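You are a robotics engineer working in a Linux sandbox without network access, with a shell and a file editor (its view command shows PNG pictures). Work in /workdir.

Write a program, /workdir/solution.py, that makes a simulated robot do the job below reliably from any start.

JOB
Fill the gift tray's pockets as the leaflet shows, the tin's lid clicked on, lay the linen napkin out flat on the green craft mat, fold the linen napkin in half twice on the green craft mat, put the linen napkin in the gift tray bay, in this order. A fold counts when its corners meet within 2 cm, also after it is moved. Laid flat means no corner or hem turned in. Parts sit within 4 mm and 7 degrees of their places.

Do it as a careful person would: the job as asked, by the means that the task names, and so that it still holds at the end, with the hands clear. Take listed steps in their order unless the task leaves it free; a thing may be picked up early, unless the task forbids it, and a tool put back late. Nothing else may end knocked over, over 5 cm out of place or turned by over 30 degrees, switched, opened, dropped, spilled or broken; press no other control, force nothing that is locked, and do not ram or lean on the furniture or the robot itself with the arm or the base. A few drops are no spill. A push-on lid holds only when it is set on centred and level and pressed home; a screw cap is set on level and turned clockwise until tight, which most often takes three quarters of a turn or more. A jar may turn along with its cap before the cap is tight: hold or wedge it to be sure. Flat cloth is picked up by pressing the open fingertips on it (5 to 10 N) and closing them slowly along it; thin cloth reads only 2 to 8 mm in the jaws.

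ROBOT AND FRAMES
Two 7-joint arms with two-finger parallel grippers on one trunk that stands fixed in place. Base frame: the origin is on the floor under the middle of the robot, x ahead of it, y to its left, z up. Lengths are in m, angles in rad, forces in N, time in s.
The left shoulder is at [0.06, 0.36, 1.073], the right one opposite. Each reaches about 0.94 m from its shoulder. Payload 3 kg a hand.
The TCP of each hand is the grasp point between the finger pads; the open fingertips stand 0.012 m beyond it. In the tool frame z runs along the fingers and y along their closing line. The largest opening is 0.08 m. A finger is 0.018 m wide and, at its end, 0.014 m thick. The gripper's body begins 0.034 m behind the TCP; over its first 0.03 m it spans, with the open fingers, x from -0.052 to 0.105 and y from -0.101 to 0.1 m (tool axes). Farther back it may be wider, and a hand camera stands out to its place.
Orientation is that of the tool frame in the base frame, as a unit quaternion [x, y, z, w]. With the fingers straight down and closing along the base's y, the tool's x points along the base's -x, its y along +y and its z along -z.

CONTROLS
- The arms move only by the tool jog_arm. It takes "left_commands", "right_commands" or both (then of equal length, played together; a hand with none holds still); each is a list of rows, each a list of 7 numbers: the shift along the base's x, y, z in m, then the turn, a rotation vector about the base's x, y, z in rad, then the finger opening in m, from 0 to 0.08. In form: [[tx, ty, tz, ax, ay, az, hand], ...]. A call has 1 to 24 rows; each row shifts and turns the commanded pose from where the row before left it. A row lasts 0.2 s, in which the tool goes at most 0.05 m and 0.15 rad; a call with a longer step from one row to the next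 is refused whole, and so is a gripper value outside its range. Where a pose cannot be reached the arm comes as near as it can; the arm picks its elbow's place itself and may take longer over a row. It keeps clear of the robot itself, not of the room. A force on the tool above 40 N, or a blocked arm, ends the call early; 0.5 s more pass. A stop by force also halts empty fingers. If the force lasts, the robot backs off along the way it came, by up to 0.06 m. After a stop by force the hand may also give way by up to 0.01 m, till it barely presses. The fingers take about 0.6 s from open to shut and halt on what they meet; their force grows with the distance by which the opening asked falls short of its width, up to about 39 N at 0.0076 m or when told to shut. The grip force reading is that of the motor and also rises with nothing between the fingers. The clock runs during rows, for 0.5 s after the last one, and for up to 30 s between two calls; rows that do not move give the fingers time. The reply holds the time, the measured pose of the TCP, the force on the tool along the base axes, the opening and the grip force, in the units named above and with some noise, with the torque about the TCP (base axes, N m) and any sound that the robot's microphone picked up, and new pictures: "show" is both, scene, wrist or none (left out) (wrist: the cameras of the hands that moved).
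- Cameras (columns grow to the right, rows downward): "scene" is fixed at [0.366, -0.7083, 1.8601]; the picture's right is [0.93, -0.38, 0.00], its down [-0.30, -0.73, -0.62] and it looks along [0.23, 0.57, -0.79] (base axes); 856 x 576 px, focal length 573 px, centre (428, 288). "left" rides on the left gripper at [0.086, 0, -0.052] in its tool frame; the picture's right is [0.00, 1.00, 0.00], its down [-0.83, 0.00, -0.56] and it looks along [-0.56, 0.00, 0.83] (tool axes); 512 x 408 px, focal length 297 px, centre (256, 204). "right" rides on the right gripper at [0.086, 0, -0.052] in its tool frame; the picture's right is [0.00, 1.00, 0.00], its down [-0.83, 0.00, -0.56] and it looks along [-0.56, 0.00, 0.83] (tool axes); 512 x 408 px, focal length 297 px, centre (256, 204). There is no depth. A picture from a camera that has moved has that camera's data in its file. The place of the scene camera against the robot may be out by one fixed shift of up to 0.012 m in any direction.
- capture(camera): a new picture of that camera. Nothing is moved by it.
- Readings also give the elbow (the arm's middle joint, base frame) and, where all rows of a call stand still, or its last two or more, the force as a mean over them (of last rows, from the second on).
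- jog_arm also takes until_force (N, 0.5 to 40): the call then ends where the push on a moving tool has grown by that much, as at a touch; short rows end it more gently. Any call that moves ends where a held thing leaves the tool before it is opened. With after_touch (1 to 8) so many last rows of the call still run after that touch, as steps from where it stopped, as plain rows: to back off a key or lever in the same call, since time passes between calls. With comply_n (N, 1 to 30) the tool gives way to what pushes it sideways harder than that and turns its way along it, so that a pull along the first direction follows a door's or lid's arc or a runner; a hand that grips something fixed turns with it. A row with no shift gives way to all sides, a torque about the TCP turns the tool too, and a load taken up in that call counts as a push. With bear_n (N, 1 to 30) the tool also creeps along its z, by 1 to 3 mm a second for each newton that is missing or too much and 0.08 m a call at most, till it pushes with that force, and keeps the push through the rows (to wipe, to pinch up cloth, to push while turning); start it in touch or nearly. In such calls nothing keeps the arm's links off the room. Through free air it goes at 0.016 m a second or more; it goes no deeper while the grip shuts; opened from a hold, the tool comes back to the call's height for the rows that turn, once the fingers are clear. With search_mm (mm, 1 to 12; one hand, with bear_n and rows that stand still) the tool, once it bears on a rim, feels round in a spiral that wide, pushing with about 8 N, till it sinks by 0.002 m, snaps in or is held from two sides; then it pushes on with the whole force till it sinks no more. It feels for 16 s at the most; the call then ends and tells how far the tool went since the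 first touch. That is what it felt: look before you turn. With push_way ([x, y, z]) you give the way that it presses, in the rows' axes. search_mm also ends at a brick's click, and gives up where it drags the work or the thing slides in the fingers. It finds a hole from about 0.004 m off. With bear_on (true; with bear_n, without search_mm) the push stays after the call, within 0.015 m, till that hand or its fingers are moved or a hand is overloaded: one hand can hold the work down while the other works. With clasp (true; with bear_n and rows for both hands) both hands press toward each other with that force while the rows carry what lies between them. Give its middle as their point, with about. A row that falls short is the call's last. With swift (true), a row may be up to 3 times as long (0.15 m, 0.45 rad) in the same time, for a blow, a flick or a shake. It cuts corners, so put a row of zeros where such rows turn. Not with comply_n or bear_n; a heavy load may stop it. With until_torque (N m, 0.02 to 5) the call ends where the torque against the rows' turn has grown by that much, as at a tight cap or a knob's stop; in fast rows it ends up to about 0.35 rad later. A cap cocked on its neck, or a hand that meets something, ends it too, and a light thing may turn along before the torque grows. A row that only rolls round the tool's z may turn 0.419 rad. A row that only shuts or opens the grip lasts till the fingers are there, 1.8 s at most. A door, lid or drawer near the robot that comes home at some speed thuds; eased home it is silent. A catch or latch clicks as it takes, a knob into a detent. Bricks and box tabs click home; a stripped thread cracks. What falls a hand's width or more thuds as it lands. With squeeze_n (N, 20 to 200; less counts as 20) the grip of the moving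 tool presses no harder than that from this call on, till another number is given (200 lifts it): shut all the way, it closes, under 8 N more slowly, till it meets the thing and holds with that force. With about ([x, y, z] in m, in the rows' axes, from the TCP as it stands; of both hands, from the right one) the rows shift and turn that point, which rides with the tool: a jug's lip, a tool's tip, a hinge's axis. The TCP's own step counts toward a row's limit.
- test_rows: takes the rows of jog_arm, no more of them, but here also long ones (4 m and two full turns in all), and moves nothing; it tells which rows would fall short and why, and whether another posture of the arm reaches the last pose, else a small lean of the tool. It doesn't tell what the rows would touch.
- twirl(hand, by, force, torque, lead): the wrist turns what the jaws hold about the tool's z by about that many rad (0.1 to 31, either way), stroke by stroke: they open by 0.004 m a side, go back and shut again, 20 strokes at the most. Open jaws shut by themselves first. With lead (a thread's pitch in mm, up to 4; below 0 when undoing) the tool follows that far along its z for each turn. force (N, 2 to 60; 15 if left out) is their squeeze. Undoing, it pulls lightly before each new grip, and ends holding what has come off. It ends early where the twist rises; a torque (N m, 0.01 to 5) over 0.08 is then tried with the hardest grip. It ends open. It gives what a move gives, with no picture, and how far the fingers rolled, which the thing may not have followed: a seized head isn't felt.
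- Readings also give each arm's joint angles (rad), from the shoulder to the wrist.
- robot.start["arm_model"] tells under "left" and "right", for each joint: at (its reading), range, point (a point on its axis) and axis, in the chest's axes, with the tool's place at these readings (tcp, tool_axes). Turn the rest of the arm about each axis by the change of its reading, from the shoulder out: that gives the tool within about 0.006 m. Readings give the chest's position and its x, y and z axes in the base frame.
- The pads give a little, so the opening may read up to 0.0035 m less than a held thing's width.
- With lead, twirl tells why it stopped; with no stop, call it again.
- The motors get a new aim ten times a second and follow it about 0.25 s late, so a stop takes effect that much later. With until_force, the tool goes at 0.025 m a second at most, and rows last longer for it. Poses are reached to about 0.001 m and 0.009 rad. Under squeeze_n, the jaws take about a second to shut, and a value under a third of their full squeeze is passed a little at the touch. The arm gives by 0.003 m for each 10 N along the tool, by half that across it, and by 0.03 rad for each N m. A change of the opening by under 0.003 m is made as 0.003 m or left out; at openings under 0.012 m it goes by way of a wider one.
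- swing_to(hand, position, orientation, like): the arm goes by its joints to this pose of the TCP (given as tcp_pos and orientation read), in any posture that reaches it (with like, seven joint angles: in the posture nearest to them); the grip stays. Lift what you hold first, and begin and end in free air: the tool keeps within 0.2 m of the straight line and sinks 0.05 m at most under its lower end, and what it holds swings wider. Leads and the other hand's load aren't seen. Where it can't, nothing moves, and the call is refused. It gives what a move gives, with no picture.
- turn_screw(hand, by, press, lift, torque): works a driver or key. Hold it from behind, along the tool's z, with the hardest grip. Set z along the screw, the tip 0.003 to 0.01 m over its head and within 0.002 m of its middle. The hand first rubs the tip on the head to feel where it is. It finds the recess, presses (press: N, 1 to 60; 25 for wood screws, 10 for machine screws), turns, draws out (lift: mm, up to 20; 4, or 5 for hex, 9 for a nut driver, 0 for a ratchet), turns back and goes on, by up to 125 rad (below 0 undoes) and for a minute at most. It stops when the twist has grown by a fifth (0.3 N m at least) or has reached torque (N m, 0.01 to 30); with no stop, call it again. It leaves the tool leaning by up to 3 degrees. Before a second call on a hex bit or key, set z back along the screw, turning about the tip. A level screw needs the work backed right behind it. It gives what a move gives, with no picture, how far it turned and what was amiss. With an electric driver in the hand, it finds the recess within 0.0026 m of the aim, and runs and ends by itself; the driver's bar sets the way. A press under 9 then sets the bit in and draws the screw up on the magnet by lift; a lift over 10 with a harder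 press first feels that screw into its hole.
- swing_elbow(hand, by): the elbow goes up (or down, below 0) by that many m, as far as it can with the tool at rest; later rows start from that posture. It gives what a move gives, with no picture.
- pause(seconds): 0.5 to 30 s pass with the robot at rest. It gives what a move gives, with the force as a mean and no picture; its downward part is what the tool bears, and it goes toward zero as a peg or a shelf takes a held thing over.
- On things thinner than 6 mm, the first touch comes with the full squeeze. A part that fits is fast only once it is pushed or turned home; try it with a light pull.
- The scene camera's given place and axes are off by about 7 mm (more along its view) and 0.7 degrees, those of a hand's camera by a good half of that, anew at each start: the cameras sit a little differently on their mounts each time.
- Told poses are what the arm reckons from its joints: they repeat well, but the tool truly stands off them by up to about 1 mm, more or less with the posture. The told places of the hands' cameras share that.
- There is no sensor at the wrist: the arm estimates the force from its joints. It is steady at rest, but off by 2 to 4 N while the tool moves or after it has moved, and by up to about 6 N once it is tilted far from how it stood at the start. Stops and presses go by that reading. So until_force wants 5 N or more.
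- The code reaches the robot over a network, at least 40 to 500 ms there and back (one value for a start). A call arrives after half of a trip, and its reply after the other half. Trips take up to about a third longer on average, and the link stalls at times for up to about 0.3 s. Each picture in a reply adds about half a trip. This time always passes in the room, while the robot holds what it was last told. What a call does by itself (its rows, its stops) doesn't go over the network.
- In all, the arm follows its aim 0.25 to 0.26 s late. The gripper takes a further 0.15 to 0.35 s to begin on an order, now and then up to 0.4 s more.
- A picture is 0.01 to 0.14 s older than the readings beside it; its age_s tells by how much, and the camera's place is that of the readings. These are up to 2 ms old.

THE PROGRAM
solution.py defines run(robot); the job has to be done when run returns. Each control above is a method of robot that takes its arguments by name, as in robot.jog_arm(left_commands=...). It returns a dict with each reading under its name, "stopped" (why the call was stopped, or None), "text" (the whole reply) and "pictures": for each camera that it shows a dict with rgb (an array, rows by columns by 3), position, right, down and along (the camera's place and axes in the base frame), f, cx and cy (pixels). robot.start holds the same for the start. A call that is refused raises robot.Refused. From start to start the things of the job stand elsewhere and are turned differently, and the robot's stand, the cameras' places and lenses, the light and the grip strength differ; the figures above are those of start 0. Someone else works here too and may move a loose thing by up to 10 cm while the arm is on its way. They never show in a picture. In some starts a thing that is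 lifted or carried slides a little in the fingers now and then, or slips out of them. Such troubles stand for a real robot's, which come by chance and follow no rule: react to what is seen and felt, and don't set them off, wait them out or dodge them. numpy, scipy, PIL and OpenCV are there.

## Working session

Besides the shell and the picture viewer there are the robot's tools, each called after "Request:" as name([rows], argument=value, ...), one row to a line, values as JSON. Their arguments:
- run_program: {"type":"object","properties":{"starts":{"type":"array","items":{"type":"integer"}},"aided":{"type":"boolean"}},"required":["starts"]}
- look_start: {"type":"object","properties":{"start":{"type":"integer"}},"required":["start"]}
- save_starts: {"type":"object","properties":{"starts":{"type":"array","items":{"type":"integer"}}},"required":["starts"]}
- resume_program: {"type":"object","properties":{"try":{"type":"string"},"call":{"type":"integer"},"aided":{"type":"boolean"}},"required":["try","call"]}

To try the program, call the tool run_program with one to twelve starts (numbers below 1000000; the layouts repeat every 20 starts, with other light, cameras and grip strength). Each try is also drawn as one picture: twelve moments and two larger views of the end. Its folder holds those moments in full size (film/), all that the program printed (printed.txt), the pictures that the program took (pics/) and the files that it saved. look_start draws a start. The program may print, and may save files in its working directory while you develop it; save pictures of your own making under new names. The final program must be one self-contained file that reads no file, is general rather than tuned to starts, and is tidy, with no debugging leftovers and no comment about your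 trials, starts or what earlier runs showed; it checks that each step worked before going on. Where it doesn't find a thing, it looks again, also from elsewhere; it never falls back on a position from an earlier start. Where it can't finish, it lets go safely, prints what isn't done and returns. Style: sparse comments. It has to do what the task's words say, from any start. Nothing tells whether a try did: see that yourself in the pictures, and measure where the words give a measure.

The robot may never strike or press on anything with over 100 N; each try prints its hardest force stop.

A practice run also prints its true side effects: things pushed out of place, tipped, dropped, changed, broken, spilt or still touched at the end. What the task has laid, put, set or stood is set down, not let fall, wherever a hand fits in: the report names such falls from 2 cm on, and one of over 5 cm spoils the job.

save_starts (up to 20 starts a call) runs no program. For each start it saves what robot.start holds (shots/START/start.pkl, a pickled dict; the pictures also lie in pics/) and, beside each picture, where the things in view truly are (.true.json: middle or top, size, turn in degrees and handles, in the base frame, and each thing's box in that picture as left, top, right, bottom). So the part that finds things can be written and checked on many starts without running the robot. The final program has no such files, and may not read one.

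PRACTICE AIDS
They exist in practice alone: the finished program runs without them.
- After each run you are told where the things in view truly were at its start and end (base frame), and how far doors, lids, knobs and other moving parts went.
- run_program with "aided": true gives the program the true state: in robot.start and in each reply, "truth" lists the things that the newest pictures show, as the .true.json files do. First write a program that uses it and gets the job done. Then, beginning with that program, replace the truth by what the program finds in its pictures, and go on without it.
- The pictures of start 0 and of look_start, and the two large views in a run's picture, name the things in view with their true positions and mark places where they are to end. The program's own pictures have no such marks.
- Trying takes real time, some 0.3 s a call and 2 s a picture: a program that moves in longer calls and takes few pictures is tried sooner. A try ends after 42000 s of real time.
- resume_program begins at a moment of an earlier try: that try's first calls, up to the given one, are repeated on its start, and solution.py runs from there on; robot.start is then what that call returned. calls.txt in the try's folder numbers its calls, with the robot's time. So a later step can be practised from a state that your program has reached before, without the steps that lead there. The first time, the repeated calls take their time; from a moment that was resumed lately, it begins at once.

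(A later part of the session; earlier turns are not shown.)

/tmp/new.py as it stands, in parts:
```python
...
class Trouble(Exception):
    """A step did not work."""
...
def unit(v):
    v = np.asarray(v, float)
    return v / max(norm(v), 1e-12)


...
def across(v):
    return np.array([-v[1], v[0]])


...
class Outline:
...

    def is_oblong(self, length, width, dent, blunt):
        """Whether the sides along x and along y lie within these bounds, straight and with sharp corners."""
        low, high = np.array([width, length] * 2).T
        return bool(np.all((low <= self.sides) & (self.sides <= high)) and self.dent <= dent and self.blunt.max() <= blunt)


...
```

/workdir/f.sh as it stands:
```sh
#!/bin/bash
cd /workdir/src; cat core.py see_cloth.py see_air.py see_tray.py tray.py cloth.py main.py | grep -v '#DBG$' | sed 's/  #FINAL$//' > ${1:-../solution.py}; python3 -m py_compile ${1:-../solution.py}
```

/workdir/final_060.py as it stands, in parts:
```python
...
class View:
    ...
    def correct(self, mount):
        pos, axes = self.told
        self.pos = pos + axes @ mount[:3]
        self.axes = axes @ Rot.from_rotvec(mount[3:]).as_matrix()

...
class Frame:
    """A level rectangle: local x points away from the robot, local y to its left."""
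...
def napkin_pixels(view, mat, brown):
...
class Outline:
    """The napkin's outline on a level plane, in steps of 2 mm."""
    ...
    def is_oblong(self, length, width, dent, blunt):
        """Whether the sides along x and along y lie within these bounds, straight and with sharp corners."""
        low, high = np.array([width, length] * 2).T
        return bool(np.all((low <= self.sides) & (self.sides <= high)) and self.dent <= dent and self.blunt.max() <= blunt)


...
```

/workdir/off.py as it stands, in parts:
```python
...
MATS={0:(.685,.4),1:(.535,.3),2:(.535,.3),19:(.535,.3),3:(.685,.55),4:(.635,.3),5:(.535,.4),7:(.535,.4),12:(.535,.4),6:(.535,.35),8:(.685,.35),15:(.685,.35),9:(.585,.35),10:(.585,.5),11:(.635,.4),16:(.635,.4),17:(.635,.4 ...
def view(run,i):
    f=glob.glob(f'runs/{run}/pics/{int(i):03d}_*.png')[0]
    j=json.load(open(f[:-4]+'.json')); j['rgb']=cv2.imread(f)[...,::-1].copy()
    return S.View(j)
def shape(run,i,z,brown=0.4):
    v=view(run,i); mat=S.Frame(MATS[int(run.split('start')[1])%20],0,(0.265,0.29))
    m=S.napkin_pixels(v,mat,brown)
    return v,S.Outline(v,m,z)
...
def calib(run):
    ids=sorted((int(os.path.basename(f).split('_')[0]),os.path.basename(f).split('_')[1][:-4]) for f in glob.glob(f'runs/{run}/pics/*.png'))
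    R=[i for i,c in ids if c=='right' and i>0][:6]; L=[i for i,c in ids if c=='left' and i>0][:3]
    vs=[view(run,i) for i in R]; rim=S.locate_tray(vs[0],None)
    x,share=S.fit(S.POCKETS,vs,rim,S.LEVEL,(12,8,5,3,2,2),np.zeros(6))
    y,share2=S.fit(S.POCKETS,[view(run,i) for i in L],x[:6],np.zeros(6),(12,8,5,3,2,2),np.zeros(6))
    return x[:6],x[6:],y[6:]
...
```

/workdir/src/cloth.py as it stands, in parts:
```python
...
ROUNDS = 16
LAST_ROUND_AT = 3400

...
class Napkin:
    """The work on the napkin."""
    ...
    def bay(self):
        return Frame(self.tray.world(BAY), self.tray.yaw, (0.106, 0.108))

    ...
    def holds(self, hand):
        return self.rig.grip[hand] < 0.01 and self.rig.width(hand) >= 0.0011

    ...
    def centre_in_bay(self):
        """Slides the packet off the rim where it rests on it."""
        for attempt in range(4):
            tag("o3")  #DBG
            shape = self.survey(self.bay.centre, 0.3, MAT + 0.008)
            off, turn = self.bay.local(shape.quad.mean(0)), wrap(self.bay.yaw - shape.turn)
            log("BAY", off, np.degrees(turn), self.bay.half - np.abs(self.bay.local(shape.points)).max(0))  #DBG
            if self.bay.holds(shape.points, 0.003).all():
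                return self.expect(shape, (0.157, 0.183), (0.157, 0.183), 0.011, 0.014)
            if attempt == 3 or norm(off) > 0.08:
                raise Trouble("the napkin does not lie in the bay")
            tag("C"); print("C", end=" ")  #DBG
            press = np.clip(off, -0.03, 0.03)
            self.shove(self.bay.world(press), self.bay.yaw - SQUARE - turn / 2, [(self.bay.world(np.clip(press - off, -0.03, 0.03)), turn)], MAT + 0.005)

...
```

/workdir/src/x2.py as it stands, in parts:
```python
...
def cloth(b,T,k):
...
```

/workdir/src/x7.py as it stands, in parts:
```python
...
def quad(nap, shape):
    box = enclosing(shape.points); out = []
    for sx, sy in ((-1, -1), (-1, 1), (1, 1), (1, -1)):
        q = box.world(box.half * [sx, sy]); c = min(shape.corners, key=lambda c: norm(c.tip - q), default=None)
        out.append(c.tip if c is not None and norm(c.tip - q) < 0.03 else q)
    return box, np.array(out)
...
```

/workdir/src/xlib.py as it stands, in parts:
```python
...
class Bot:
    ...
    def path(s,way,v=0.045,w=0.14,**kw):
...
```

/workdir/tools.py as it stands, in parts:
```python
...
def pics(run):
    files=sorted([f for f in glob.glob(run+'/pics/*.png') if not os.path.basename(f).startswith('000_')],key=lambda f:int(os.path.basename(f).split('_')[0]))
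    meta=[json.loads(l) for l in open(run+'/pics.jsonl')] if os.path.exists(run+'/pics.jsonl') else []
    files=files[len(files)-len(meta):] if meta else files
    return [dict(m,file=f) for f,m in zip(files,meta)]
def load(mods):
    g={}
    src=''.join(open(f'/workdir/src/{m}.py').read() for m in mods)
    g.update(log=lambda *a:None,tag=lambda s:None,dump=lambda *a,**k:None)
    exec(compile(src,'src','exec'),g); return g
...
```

View /workdir/v/a.png

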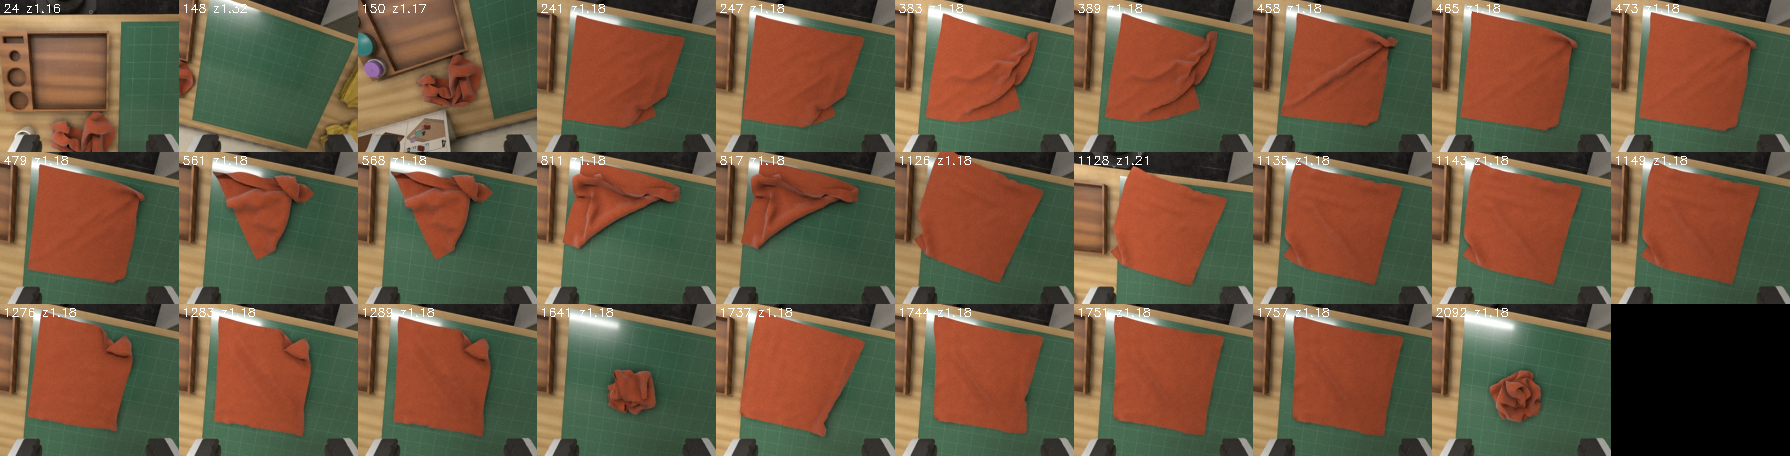

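View /workdir/v/b.png

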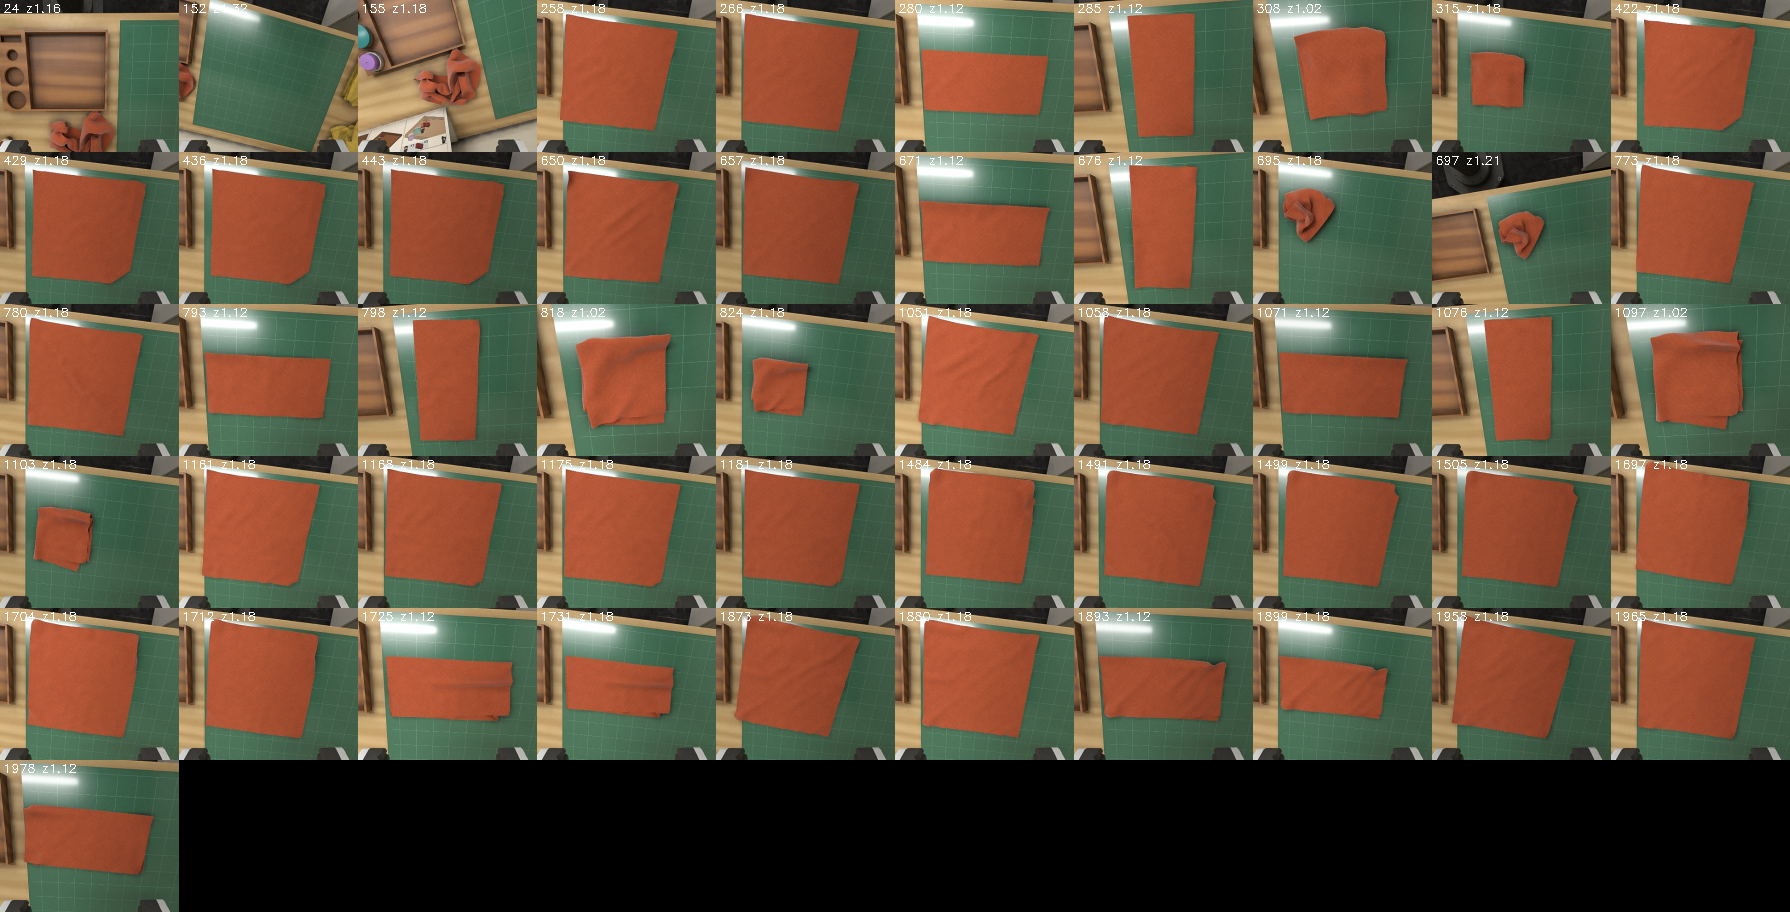

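```bash
cd /workdir; grep -h -B4 "GAPS o3" runs/055_start*/log.txt | cut -c1-170 | head -14; grep -c "GAPS o3" runs/0[345]*/log.txt | awk -F: '{s+=$2} END {print s}'; sed -n 1,49p src/dbg.py | cut -c1-220
```

```text
41


# ---------------------------------------------------------------- development only
import time, json, traceback
np.set_printoptions(precision=4, suppress=True, linewidth=200)
_T0 = time.time()
_LOG = open('log.txt', 'w')
_PICS = open('pics.jsonl', 'w')
TRUTH = {}
TAG = ['']
def log(*a):
    print(*a, file=_LOG); _LOG.flush()
def tag(s):
    TAG[0] = s; log('##', s)
def _truth(reply):
    for t in reply.get('truth', []) or []:
        TRUTH[t['name']] = t
def dbg_init(rig):
    _truth(rig.robot.start); rig.ncall = 0
    if 'left_tcp_pos' not in rig.state:
        rig.call('pause', seconds=0.5)
    for h in HANDS:
        rig.grip[h] = 0.0 if rig.state[h + '_finger_force'] > 3 else min(OPEN, rig.width(h))
def dbg_call(rig, control, arguments, reply):
    rig.ncall += 1
    _truth(reply)
    for c, p in (reply.get('pictures') or {}).items():
        n = [t for t in reply.get('truth', []) or [] if t['name'] == 'linen napkin']
        print(json.dumps(dict(call=rig.ncall, cam=c, tag=TAG[0], truth=reply.get('truth'), mount=list(rig.mount.get(c, np.zeros(6))),
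              state={k: v for k, v in rig.state.items() if k.startswith(c + '_')})), file=_PICS); _PICS.flush()
        log(f"{rig.ncall} pic {c}", *([n[0]["own_corners"], n[0]["lies_open"], n[0]["top_z"]] if n and TAG[0] not in NAMES and TAG[0] != "prep" else []))
    if 't' in reply:
        hs = [h for h in HANDS if h + '_commands' in arguments or arguments.get('hand') == h] or HANDS
        opts = {k: v for k, v in arguments.items() if not k.endswith('_commands')}
        extra = [l for l in reply['text'].splitlines() if not l.startswith(('t:', 'left_', 'right_', 'chest', 'left joints allow', 'right joints allow'))]
        log(f"{rig.ncall} t{reply['t']:.1f} w{time.time() - _T0:.0f} {control[:3]}", opts or '',
            *[f"{h[0].upper()} {reply[h + '_tcp_pos']} F{reply[h + '_contact_force']} g{reply[h + '_grip_width']} {reply[h + '_finger_force']}N q{[round(x, 2) for x in reply[h + '_joint angles']]}" for h in hs], *extra)
def own(rig=None):
    return np.array(TRUTH['linen napkin']['own_corners'])
KEYS={0: [0.5045, 0.2239, 1.0019, 0.4455, -0.7401, 1.0078], 1: [0.4825, 0.0552, 1.001, 0.4407, -0.2865, 1.0281], 2: [0.5672, 0.1374, 1.0884, 0.4096, -0.3438, 1.0205], 3: [0.5424, 0.433, 1.0233, 0.4055, -0.0625, 1.0859], 
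def which(robot):
    v = np.array(robot.start['left_tcp_pos'] + robot.start['right_tcp_pos'])
    return min(KEYS, key=lambda k: np.abs(v - KEYS[k]).sum())
NAMES=dict(tin='candle tin',cup='votive cup',lid='tin lid',candle='votive candle',matchbox='matchbox',vial='sealed scent vial')
def dbg_part(what, part, pose):
    t = TRUTH.get(NAMES[part.name])
    if t is None or pose is None: return log(what, part.name, pose, t and t['centre'])
    c = placed(pose, [[0, 0, part.height / 2]])[0]
    log(what, part.name, 'err', ((c - t['centre']) * 1000).round(1), 'true', t['centre'], t['foot_top_z'], 'tilt', t['tilt'], '' if part.round else round(float(np.degrees(wrap(pose[5] - np.radians(t['yaw']), np.pi))), 1)
```

```bash
cd /workdir; cat > an37.py <<'E'
from off import *
import itertools,pickle
norm=np.linalg.norm
def gap(c): c=np.array(c); return max(1000*norm(a-b) for a,b in itertools.combinations(c,2))
rows=[]
def add(run,i,tag,g,mount=None):
    try:
        v=view(run,i)
        if mount is not None: v.correct(np.array(mount))
        mat=S.Frame(MATS[int(run.split('start')[1])%20],0,(0.265,0.29))
        s=S.Outline(v,S.napkin_pixels(v,mat,0.4),S.MAT+(0.008 if tag=='o3' else 0.005))
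        ok=s.is_oblong(*(((0.157,0.183),)*2+(0.011,0.014) if tag=='o3' else ((0.159,0.179),)*2+(0.0095,0.011)))
        rows.append((run,i,tag,g,ok,s.points,s.quad))
    except Exception as e: pass
def ids(run): return sorted((int(os.path.basename(f).split('_')[0]),f[-9:]) for f in glob.glob(f'runs/{run}/pics/*.png') if not os.path.basename(f).startswith('000'))
for k,g in {142:26.6,144:24.4,158:20.6,155:18.1,145:11.8,147:8.1,156:13.9,159:12.1}.items():
    run=f'060_start{k}'; add(run,ids(run)[-1][0],'o3',g)
for k in (120,121,124,126,128,129,130,131,133,134):
    run=f'056_start{k}'; add(run,ids(run)[-1][0],'o3',26 if k==124 else -1)
for f in sorted(glob.glob('runs/0[345]*/pics.jsonl')):
    run=f.split('/')[1]; L=[l for l in open(f)]
    if not any('"o3"' in l or '"o2b"' in l for l in L): continue
    I=ids(run)
    if len(I)!=len(L): continue
    for (i,_),l in zip(I,L):
        if '"tag": "o3"' in l or '"tag": "o2b"' in l or '"tag": "o2"' in l:
            j=json.loads(l); n=[t for t in j['truth'] or [] if t['name']=='linen napkin']
            if n: add(run,i,j['tag'],gap(n[0]['own_corners']),j['mount'])
pickle.dump(rows,open('/tmp/rows.pkl','wb')); print(len(rows))
E
SOL=/workdir/final_060.py timeout 150 python3 an37.py; cat > an38.py <<'E'
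import pickle,numpy as np,cv2
norm=np.linalg.norm
def notches(P,q):
    hull=np.sort(cv2.convexHull(np.float32(P*1000),returnPoints=False).ravel()); out=[]
    for a,b in zip(hull,np.r_[hull[1:],hull[0]+len(P)]):
        run=P[np.arange(a,b+1)%len(P)]; ch=run[-1]-run[0]
        if norm(run-q[2],axis=1).max()<0.045:
            d=np.abs((run-run[0])@np.array([-ch[1],ch[0]])).max()/norm(ch)
            out.append((round(float(d*1000),1),round(float(norm(ch)*1000),1)))
    return max(out,default=(0,0))
R=[r for r in pickle.load(open('/tmp/rows.pkl','rb')) if r[4]]
for r in sorted(R,key=lambda r:-r[3]):
    n=notches(r[5],r[6])
    if r[3]>17.5 or (n[0]>1.4 and n[1]>13): print(r[0],r[1],r[2],'gap %.1f'%r[3],n)
print(len(R),sum(r[2]=='o3' for r in R))
E
python3 an38.py
```

```text
108
054_start80 492 o2b gap 37.8 (0.1, 6.0)
054_start80 483 o2 gap 37.5 (0.4, 7.9)
060_start142 429 o3 gap 26.6 (3.9, 21.6)
056_start124 525 o3 gap 26.0 (1.5, 9.3)
060_start144 1468 o3 gap 24.4 (2.2, 21.4)
051_start50 404 o2 gap 20.6 (0.6, 7.9)
060_start158 1259 o3 gap 20.6 (2.7, 18.8)
051_start50 414 o2b gap 19.9 (1.1, 31.6)
053_start74 480 o2 gap 19.3 (0.5, 9.9)
051_start49 385 o2 gap 19.2 (0.7, 5.7)
051_start49 394 o2b gap 19.2 (0.5, 7.8)
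053_start69 477 o2b gap 19.1 (0.6, 7.8)
053_start74 490 o2b gap 18.5 (0.6, 11.9)
054_start94 1058 o2b gap 18.5 (0.4, 7.9)
053_start74 507 o3 gap 18.4 (2.6, 16.7)
054_start93 526 o2b gap 18.4 (1.1, 7.6)
053_start74 501 o3 gap 18.3 (1.2, 11.5)
060_start155 406 o3 gap 18.1 (3.5, 15.8)
053_start69 467 o2 gap 17.9 (0.8, 7.7)
054_start93 516 o2 gap 17.9 (0.6, 5.8)
051_start49 411 o3 gap 17.7 (0.5, 9.9)
054_start94 1049 o2 gap 17.5 (0.3, 3.9)
051_start50 431 o3 gap 16.4 (2.0, 15.2)
051_start50 425 o3 gap 16.1 (1.8, 13.1)
056_start130 872 o3 gap -1.0 (1.5, 15.6)
104 58
```

```bash
cd /workdir; cp src/cloth.py src/cloth_v15.py; cp src/see_cloth.py src/see_cloth_v15.py; python3 - <<'E'
p='src/see_cloth.py'; s=open(p).read()
new='''    def stagger(self):
        """How far apart the layers' tips stand where they show as a step at the far left corner."""
        hull, spans = np.sort(cv2.convexHull(np.float32(self.points * 1000), returnPoints=False).ravel()), [0.0]
        for first, last in zip(hull, np.r_[hull[1:], hull[0] + len(self.points)]):
            edge = self.points[np.arange(first, last + 1) % len(self.points)]
            chord = edge[-1] - edge[0]
            if norm(edge - self.quad[2], axis=1).max() < 0.045 and np.abs((edge - edge[0]) @ across(unit(chord))).max() > 0.0018:
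                spans.append(norm(chord))
        return max(spans)

    def is_oblong('''
assert s.count("    def is_oblong(")==1
open(p,'w').write(s.replace("    def is_oblong(",new))
p='src/cloth.py'; s=open(p).read()
old='''            if self.bay.holds(shape.points, 0.003).all():
'''
assert s.count(old)==1
s=s.replace(old,old+'''                if shape.stagger() > 0.018:
                    raise Trouble("the napkin's corners do not meet")
''').replace("LAST_ROUND_AT = 3400","LAST_ROUND_AT = 4500")
open(p,'w').write(s)
E
./f.sh /tmp/new.py; diff final_060.py /tmp/new.py
cat > an39.py <<'E'
from off import *
import pickle,types
R=[r for r in pickle.load(open('/tmp/rows.pkl','rb')) if r[4] and r[2]=='o3']
flag=[]
for r in R:
    o=S.Outline.__new__(S.Outline); o.points,o.quad=r[5],r[6]
    if o.stagger()>0.018 or r[3]>20: flag.append((r[0],r[3],round(1000*o.stagger(),1)))
print(len(R),'in-bay pictures; flagged or truly over 20 mm:',flag)
for k in (142,144,158,155,145,147,156,159):
    run=f'060_start{k}'; last=max(int(os.path.basename(f).split('_')[0]) for f in glob.glob(f'runs/{run}/pics/*_left.png'))
    right=sorted(int(os.path.basename(f).split('_')[0]) for f in glob.glob(f'runs/{run}/pics/*_right.png'))
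    M=np.array(MATS[k%20]); v=view(run,last)
    try: v.correct(calib(run)[2])
    except Exception as e: print('no calib',e)
    tray=S.Frame(M+[-0.12,-0.48],0.0,(0.12,0.16)) if k!=158 else S.Frame([0.506,-0.087],np.radians(3),(0.12,0.16))
    nap=S.Napkin(None,types.SimpleNamespace(tray=tray,brown=0.38)); nap.mat=S.Frame(M,0,(0.2625,0.287)); nap.view_from=lambda *a:v
    nap.shove=lambda *a:None
    try: s=nap.centre_in_bay(); print(k,'accepted',round(1000*s.stagger(),1))
    except S.Trouble as e: print(k,'rejected:',e)
E
SOL=/tmp/new.py timeout 200 python3 an39.py
```

```text
432a433,442
>     def stagger(self):
>         """How far apart the layers' tips stand where they show as a step at the far left corner."""
>         hull, spans = np.sort(cv2.convexHull(np.float32(self.points * 1000), returnPoints=False).ravel()), [0.0]
>         for first, last in zip(hull, np.r_[hull[1:], hull[0] + len(self.points)]):
>             edge = self.points[np.arange(first, last + 1) % len(self.points)]
>             chord = edge[-1] - edge[0]
>             if norm(edge - self.quad[2], axis=1).max() < 0.045 and np.abs((edge - edge[0]) @ across(unit(chord))).max() > 0.0018:
>                 spans.append(norm(chord))
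>         return max(spans)
> 
1109c1119
< LAST_ROUND_AT = 3400
---
> LAST_ROUND_AT = 4500
1694a1705,1706
>                 if shape.stagger() > 0.018:
>                     raise Trouble("the napkin's corners do not meet")
58 in-bay pictures; flagged or truly over 20 mm: [('060_start142', 26.6, np.float64(21.6)), ('060_start144', 24.4, np.float64(21.4)), ('060_start158', 20.6, np.float64(18.8)), ('056_start124', 26, 0.0)]
142 rejected: the napkin's corners do not meet
144 rejected: the napkin's corners do not meet
158 rejected: the napkin's corners do not meet
155 accepted 15.8
145 accepted 0.0
147 accepted 0.0
156 accepted 0.0
159 accepted 0.0
```

```bash
cd /workdir; ./f.sh; cmp solution.py /tmp/new.py && echo installed; grep -c 'V\[\|tag(\|dbg\|DBG\|FINAL\|truth\|open(' solution.py; python3 -c "import solution; print(solution.run, solution.LAST_ROUND_AT)"
python3 - <<'E'
import numpy as np
# tray xy, turn; cup, tin, vial, matchbox, candle, lid
D={143:((.566,.07),0,[(.647,-.042),(.58,-.041),(.519,-.042),(.477,-.042),(.646,-.042),(.58,-.041)]),
145:((.415,-.08),0,[(.494,-.192),(.428,-.192),(.367,-.193),(.323,-.192),(.493,-.194),(.428,-.192)]),
144:((.514,-.181),0,[(.593,-.293),(.525,-.293),(.467,-.293),(.423,-.294),(.592,-.293),(.525,-.293)]),
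150:((.464,.019),0,[(.543,-.093),(.475,-.092),(.416,-.092),(.372,-.093),(.542,-.094),(.475,-.092)]),
142:((.414,-.18),0,[(.494,-.292),(.425,-.293),(.366,-.292),(.322,-.292),(.493,-.293),(.425,-.293)]),
147:((.415,-.08),0,[(.494,-.192),(.428,-.192),(.368,-.193),(.323,-.193),(.493,-.193),(.428,-.192)]),
155:((.565,-.13),0,[(.644,-.243),(.577,-.243),(.517,-.241),(.473,-.242),(.643,-.243),(.577,-.243)]),
156:((.515,-.08),0,[(.593,-.194),(.526,-.192),(.467,-.191),(.423,-.193),(.592,-.195),(.526,-.192)]),
158:((.506,-.087),3,[(.592,-.195),(.524,-.197),(.464,-.201),(.422,-.203),(.591,-.195),(.524,-.197)]),
159:((.415,-.18),0,[(.496,-.292),(.428,-.292),(.368,-.292),(.324,-.293),(.495,-.291),(.428,-.292)])}
P=np.array([[.0798,-.111],[.012,-.111],[-.0477,-.111],[-.0906,-.111]])
for k,(t,a,p) in D.items():
    a=np.radians(a); R=np.array([[np.cos(a),np.sin(a)],[-np.sin(a),np.cos(a)]]); p=np.array(p)
    print(k,'pockets',np.round(1000*np.linalg.norm(p[:4]-t-P@R,axis=1),1),'candle/cup, lid/tin',np.round(1000*np.linalg.norm(p[4:]-p[:2],axis=1),1))
E
```

```text
installed
0
<function run at 0x7f9262a800e0> 4500
143 pockets [1.6 2.  1.2 1.9] candle/cup, lid/tin [1. 0.]
145 pockets [1.3 1.4 2.  1.7] candle/cup, lid/tin [2.2 0. ]
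144 pockets [1.3 1.4 1.2 2. ] candle/cup, lid/tin [1. 0.]
150 pockets [1.3 1.  0.3 1.7] candle/cup, lid/tin [1.4 0. ]
142 pockets [1.  2.2 1.  1.7] candle/cup, lid/tin [1.4 0. ]
147 pockets [1.3 1.4 2.1 2.4] candle/cup, lid/tin [1.4 0. ]
155 pockets [2.2 2.  0.3 1.7] candle/cup, lid/tin [1. 0.]
156 pockets [3.5 1.4 0.3 2.4] candle/cup, lid/tin [1.4 0. ]
158 pockets [1.4 0.3 0.7 0.8] candle/cup, lid/tin [1. 0.]
159 pockets [1.6 1.4 1.2 2. ] candle/cup, lid/tin [1.4 0. ]
```

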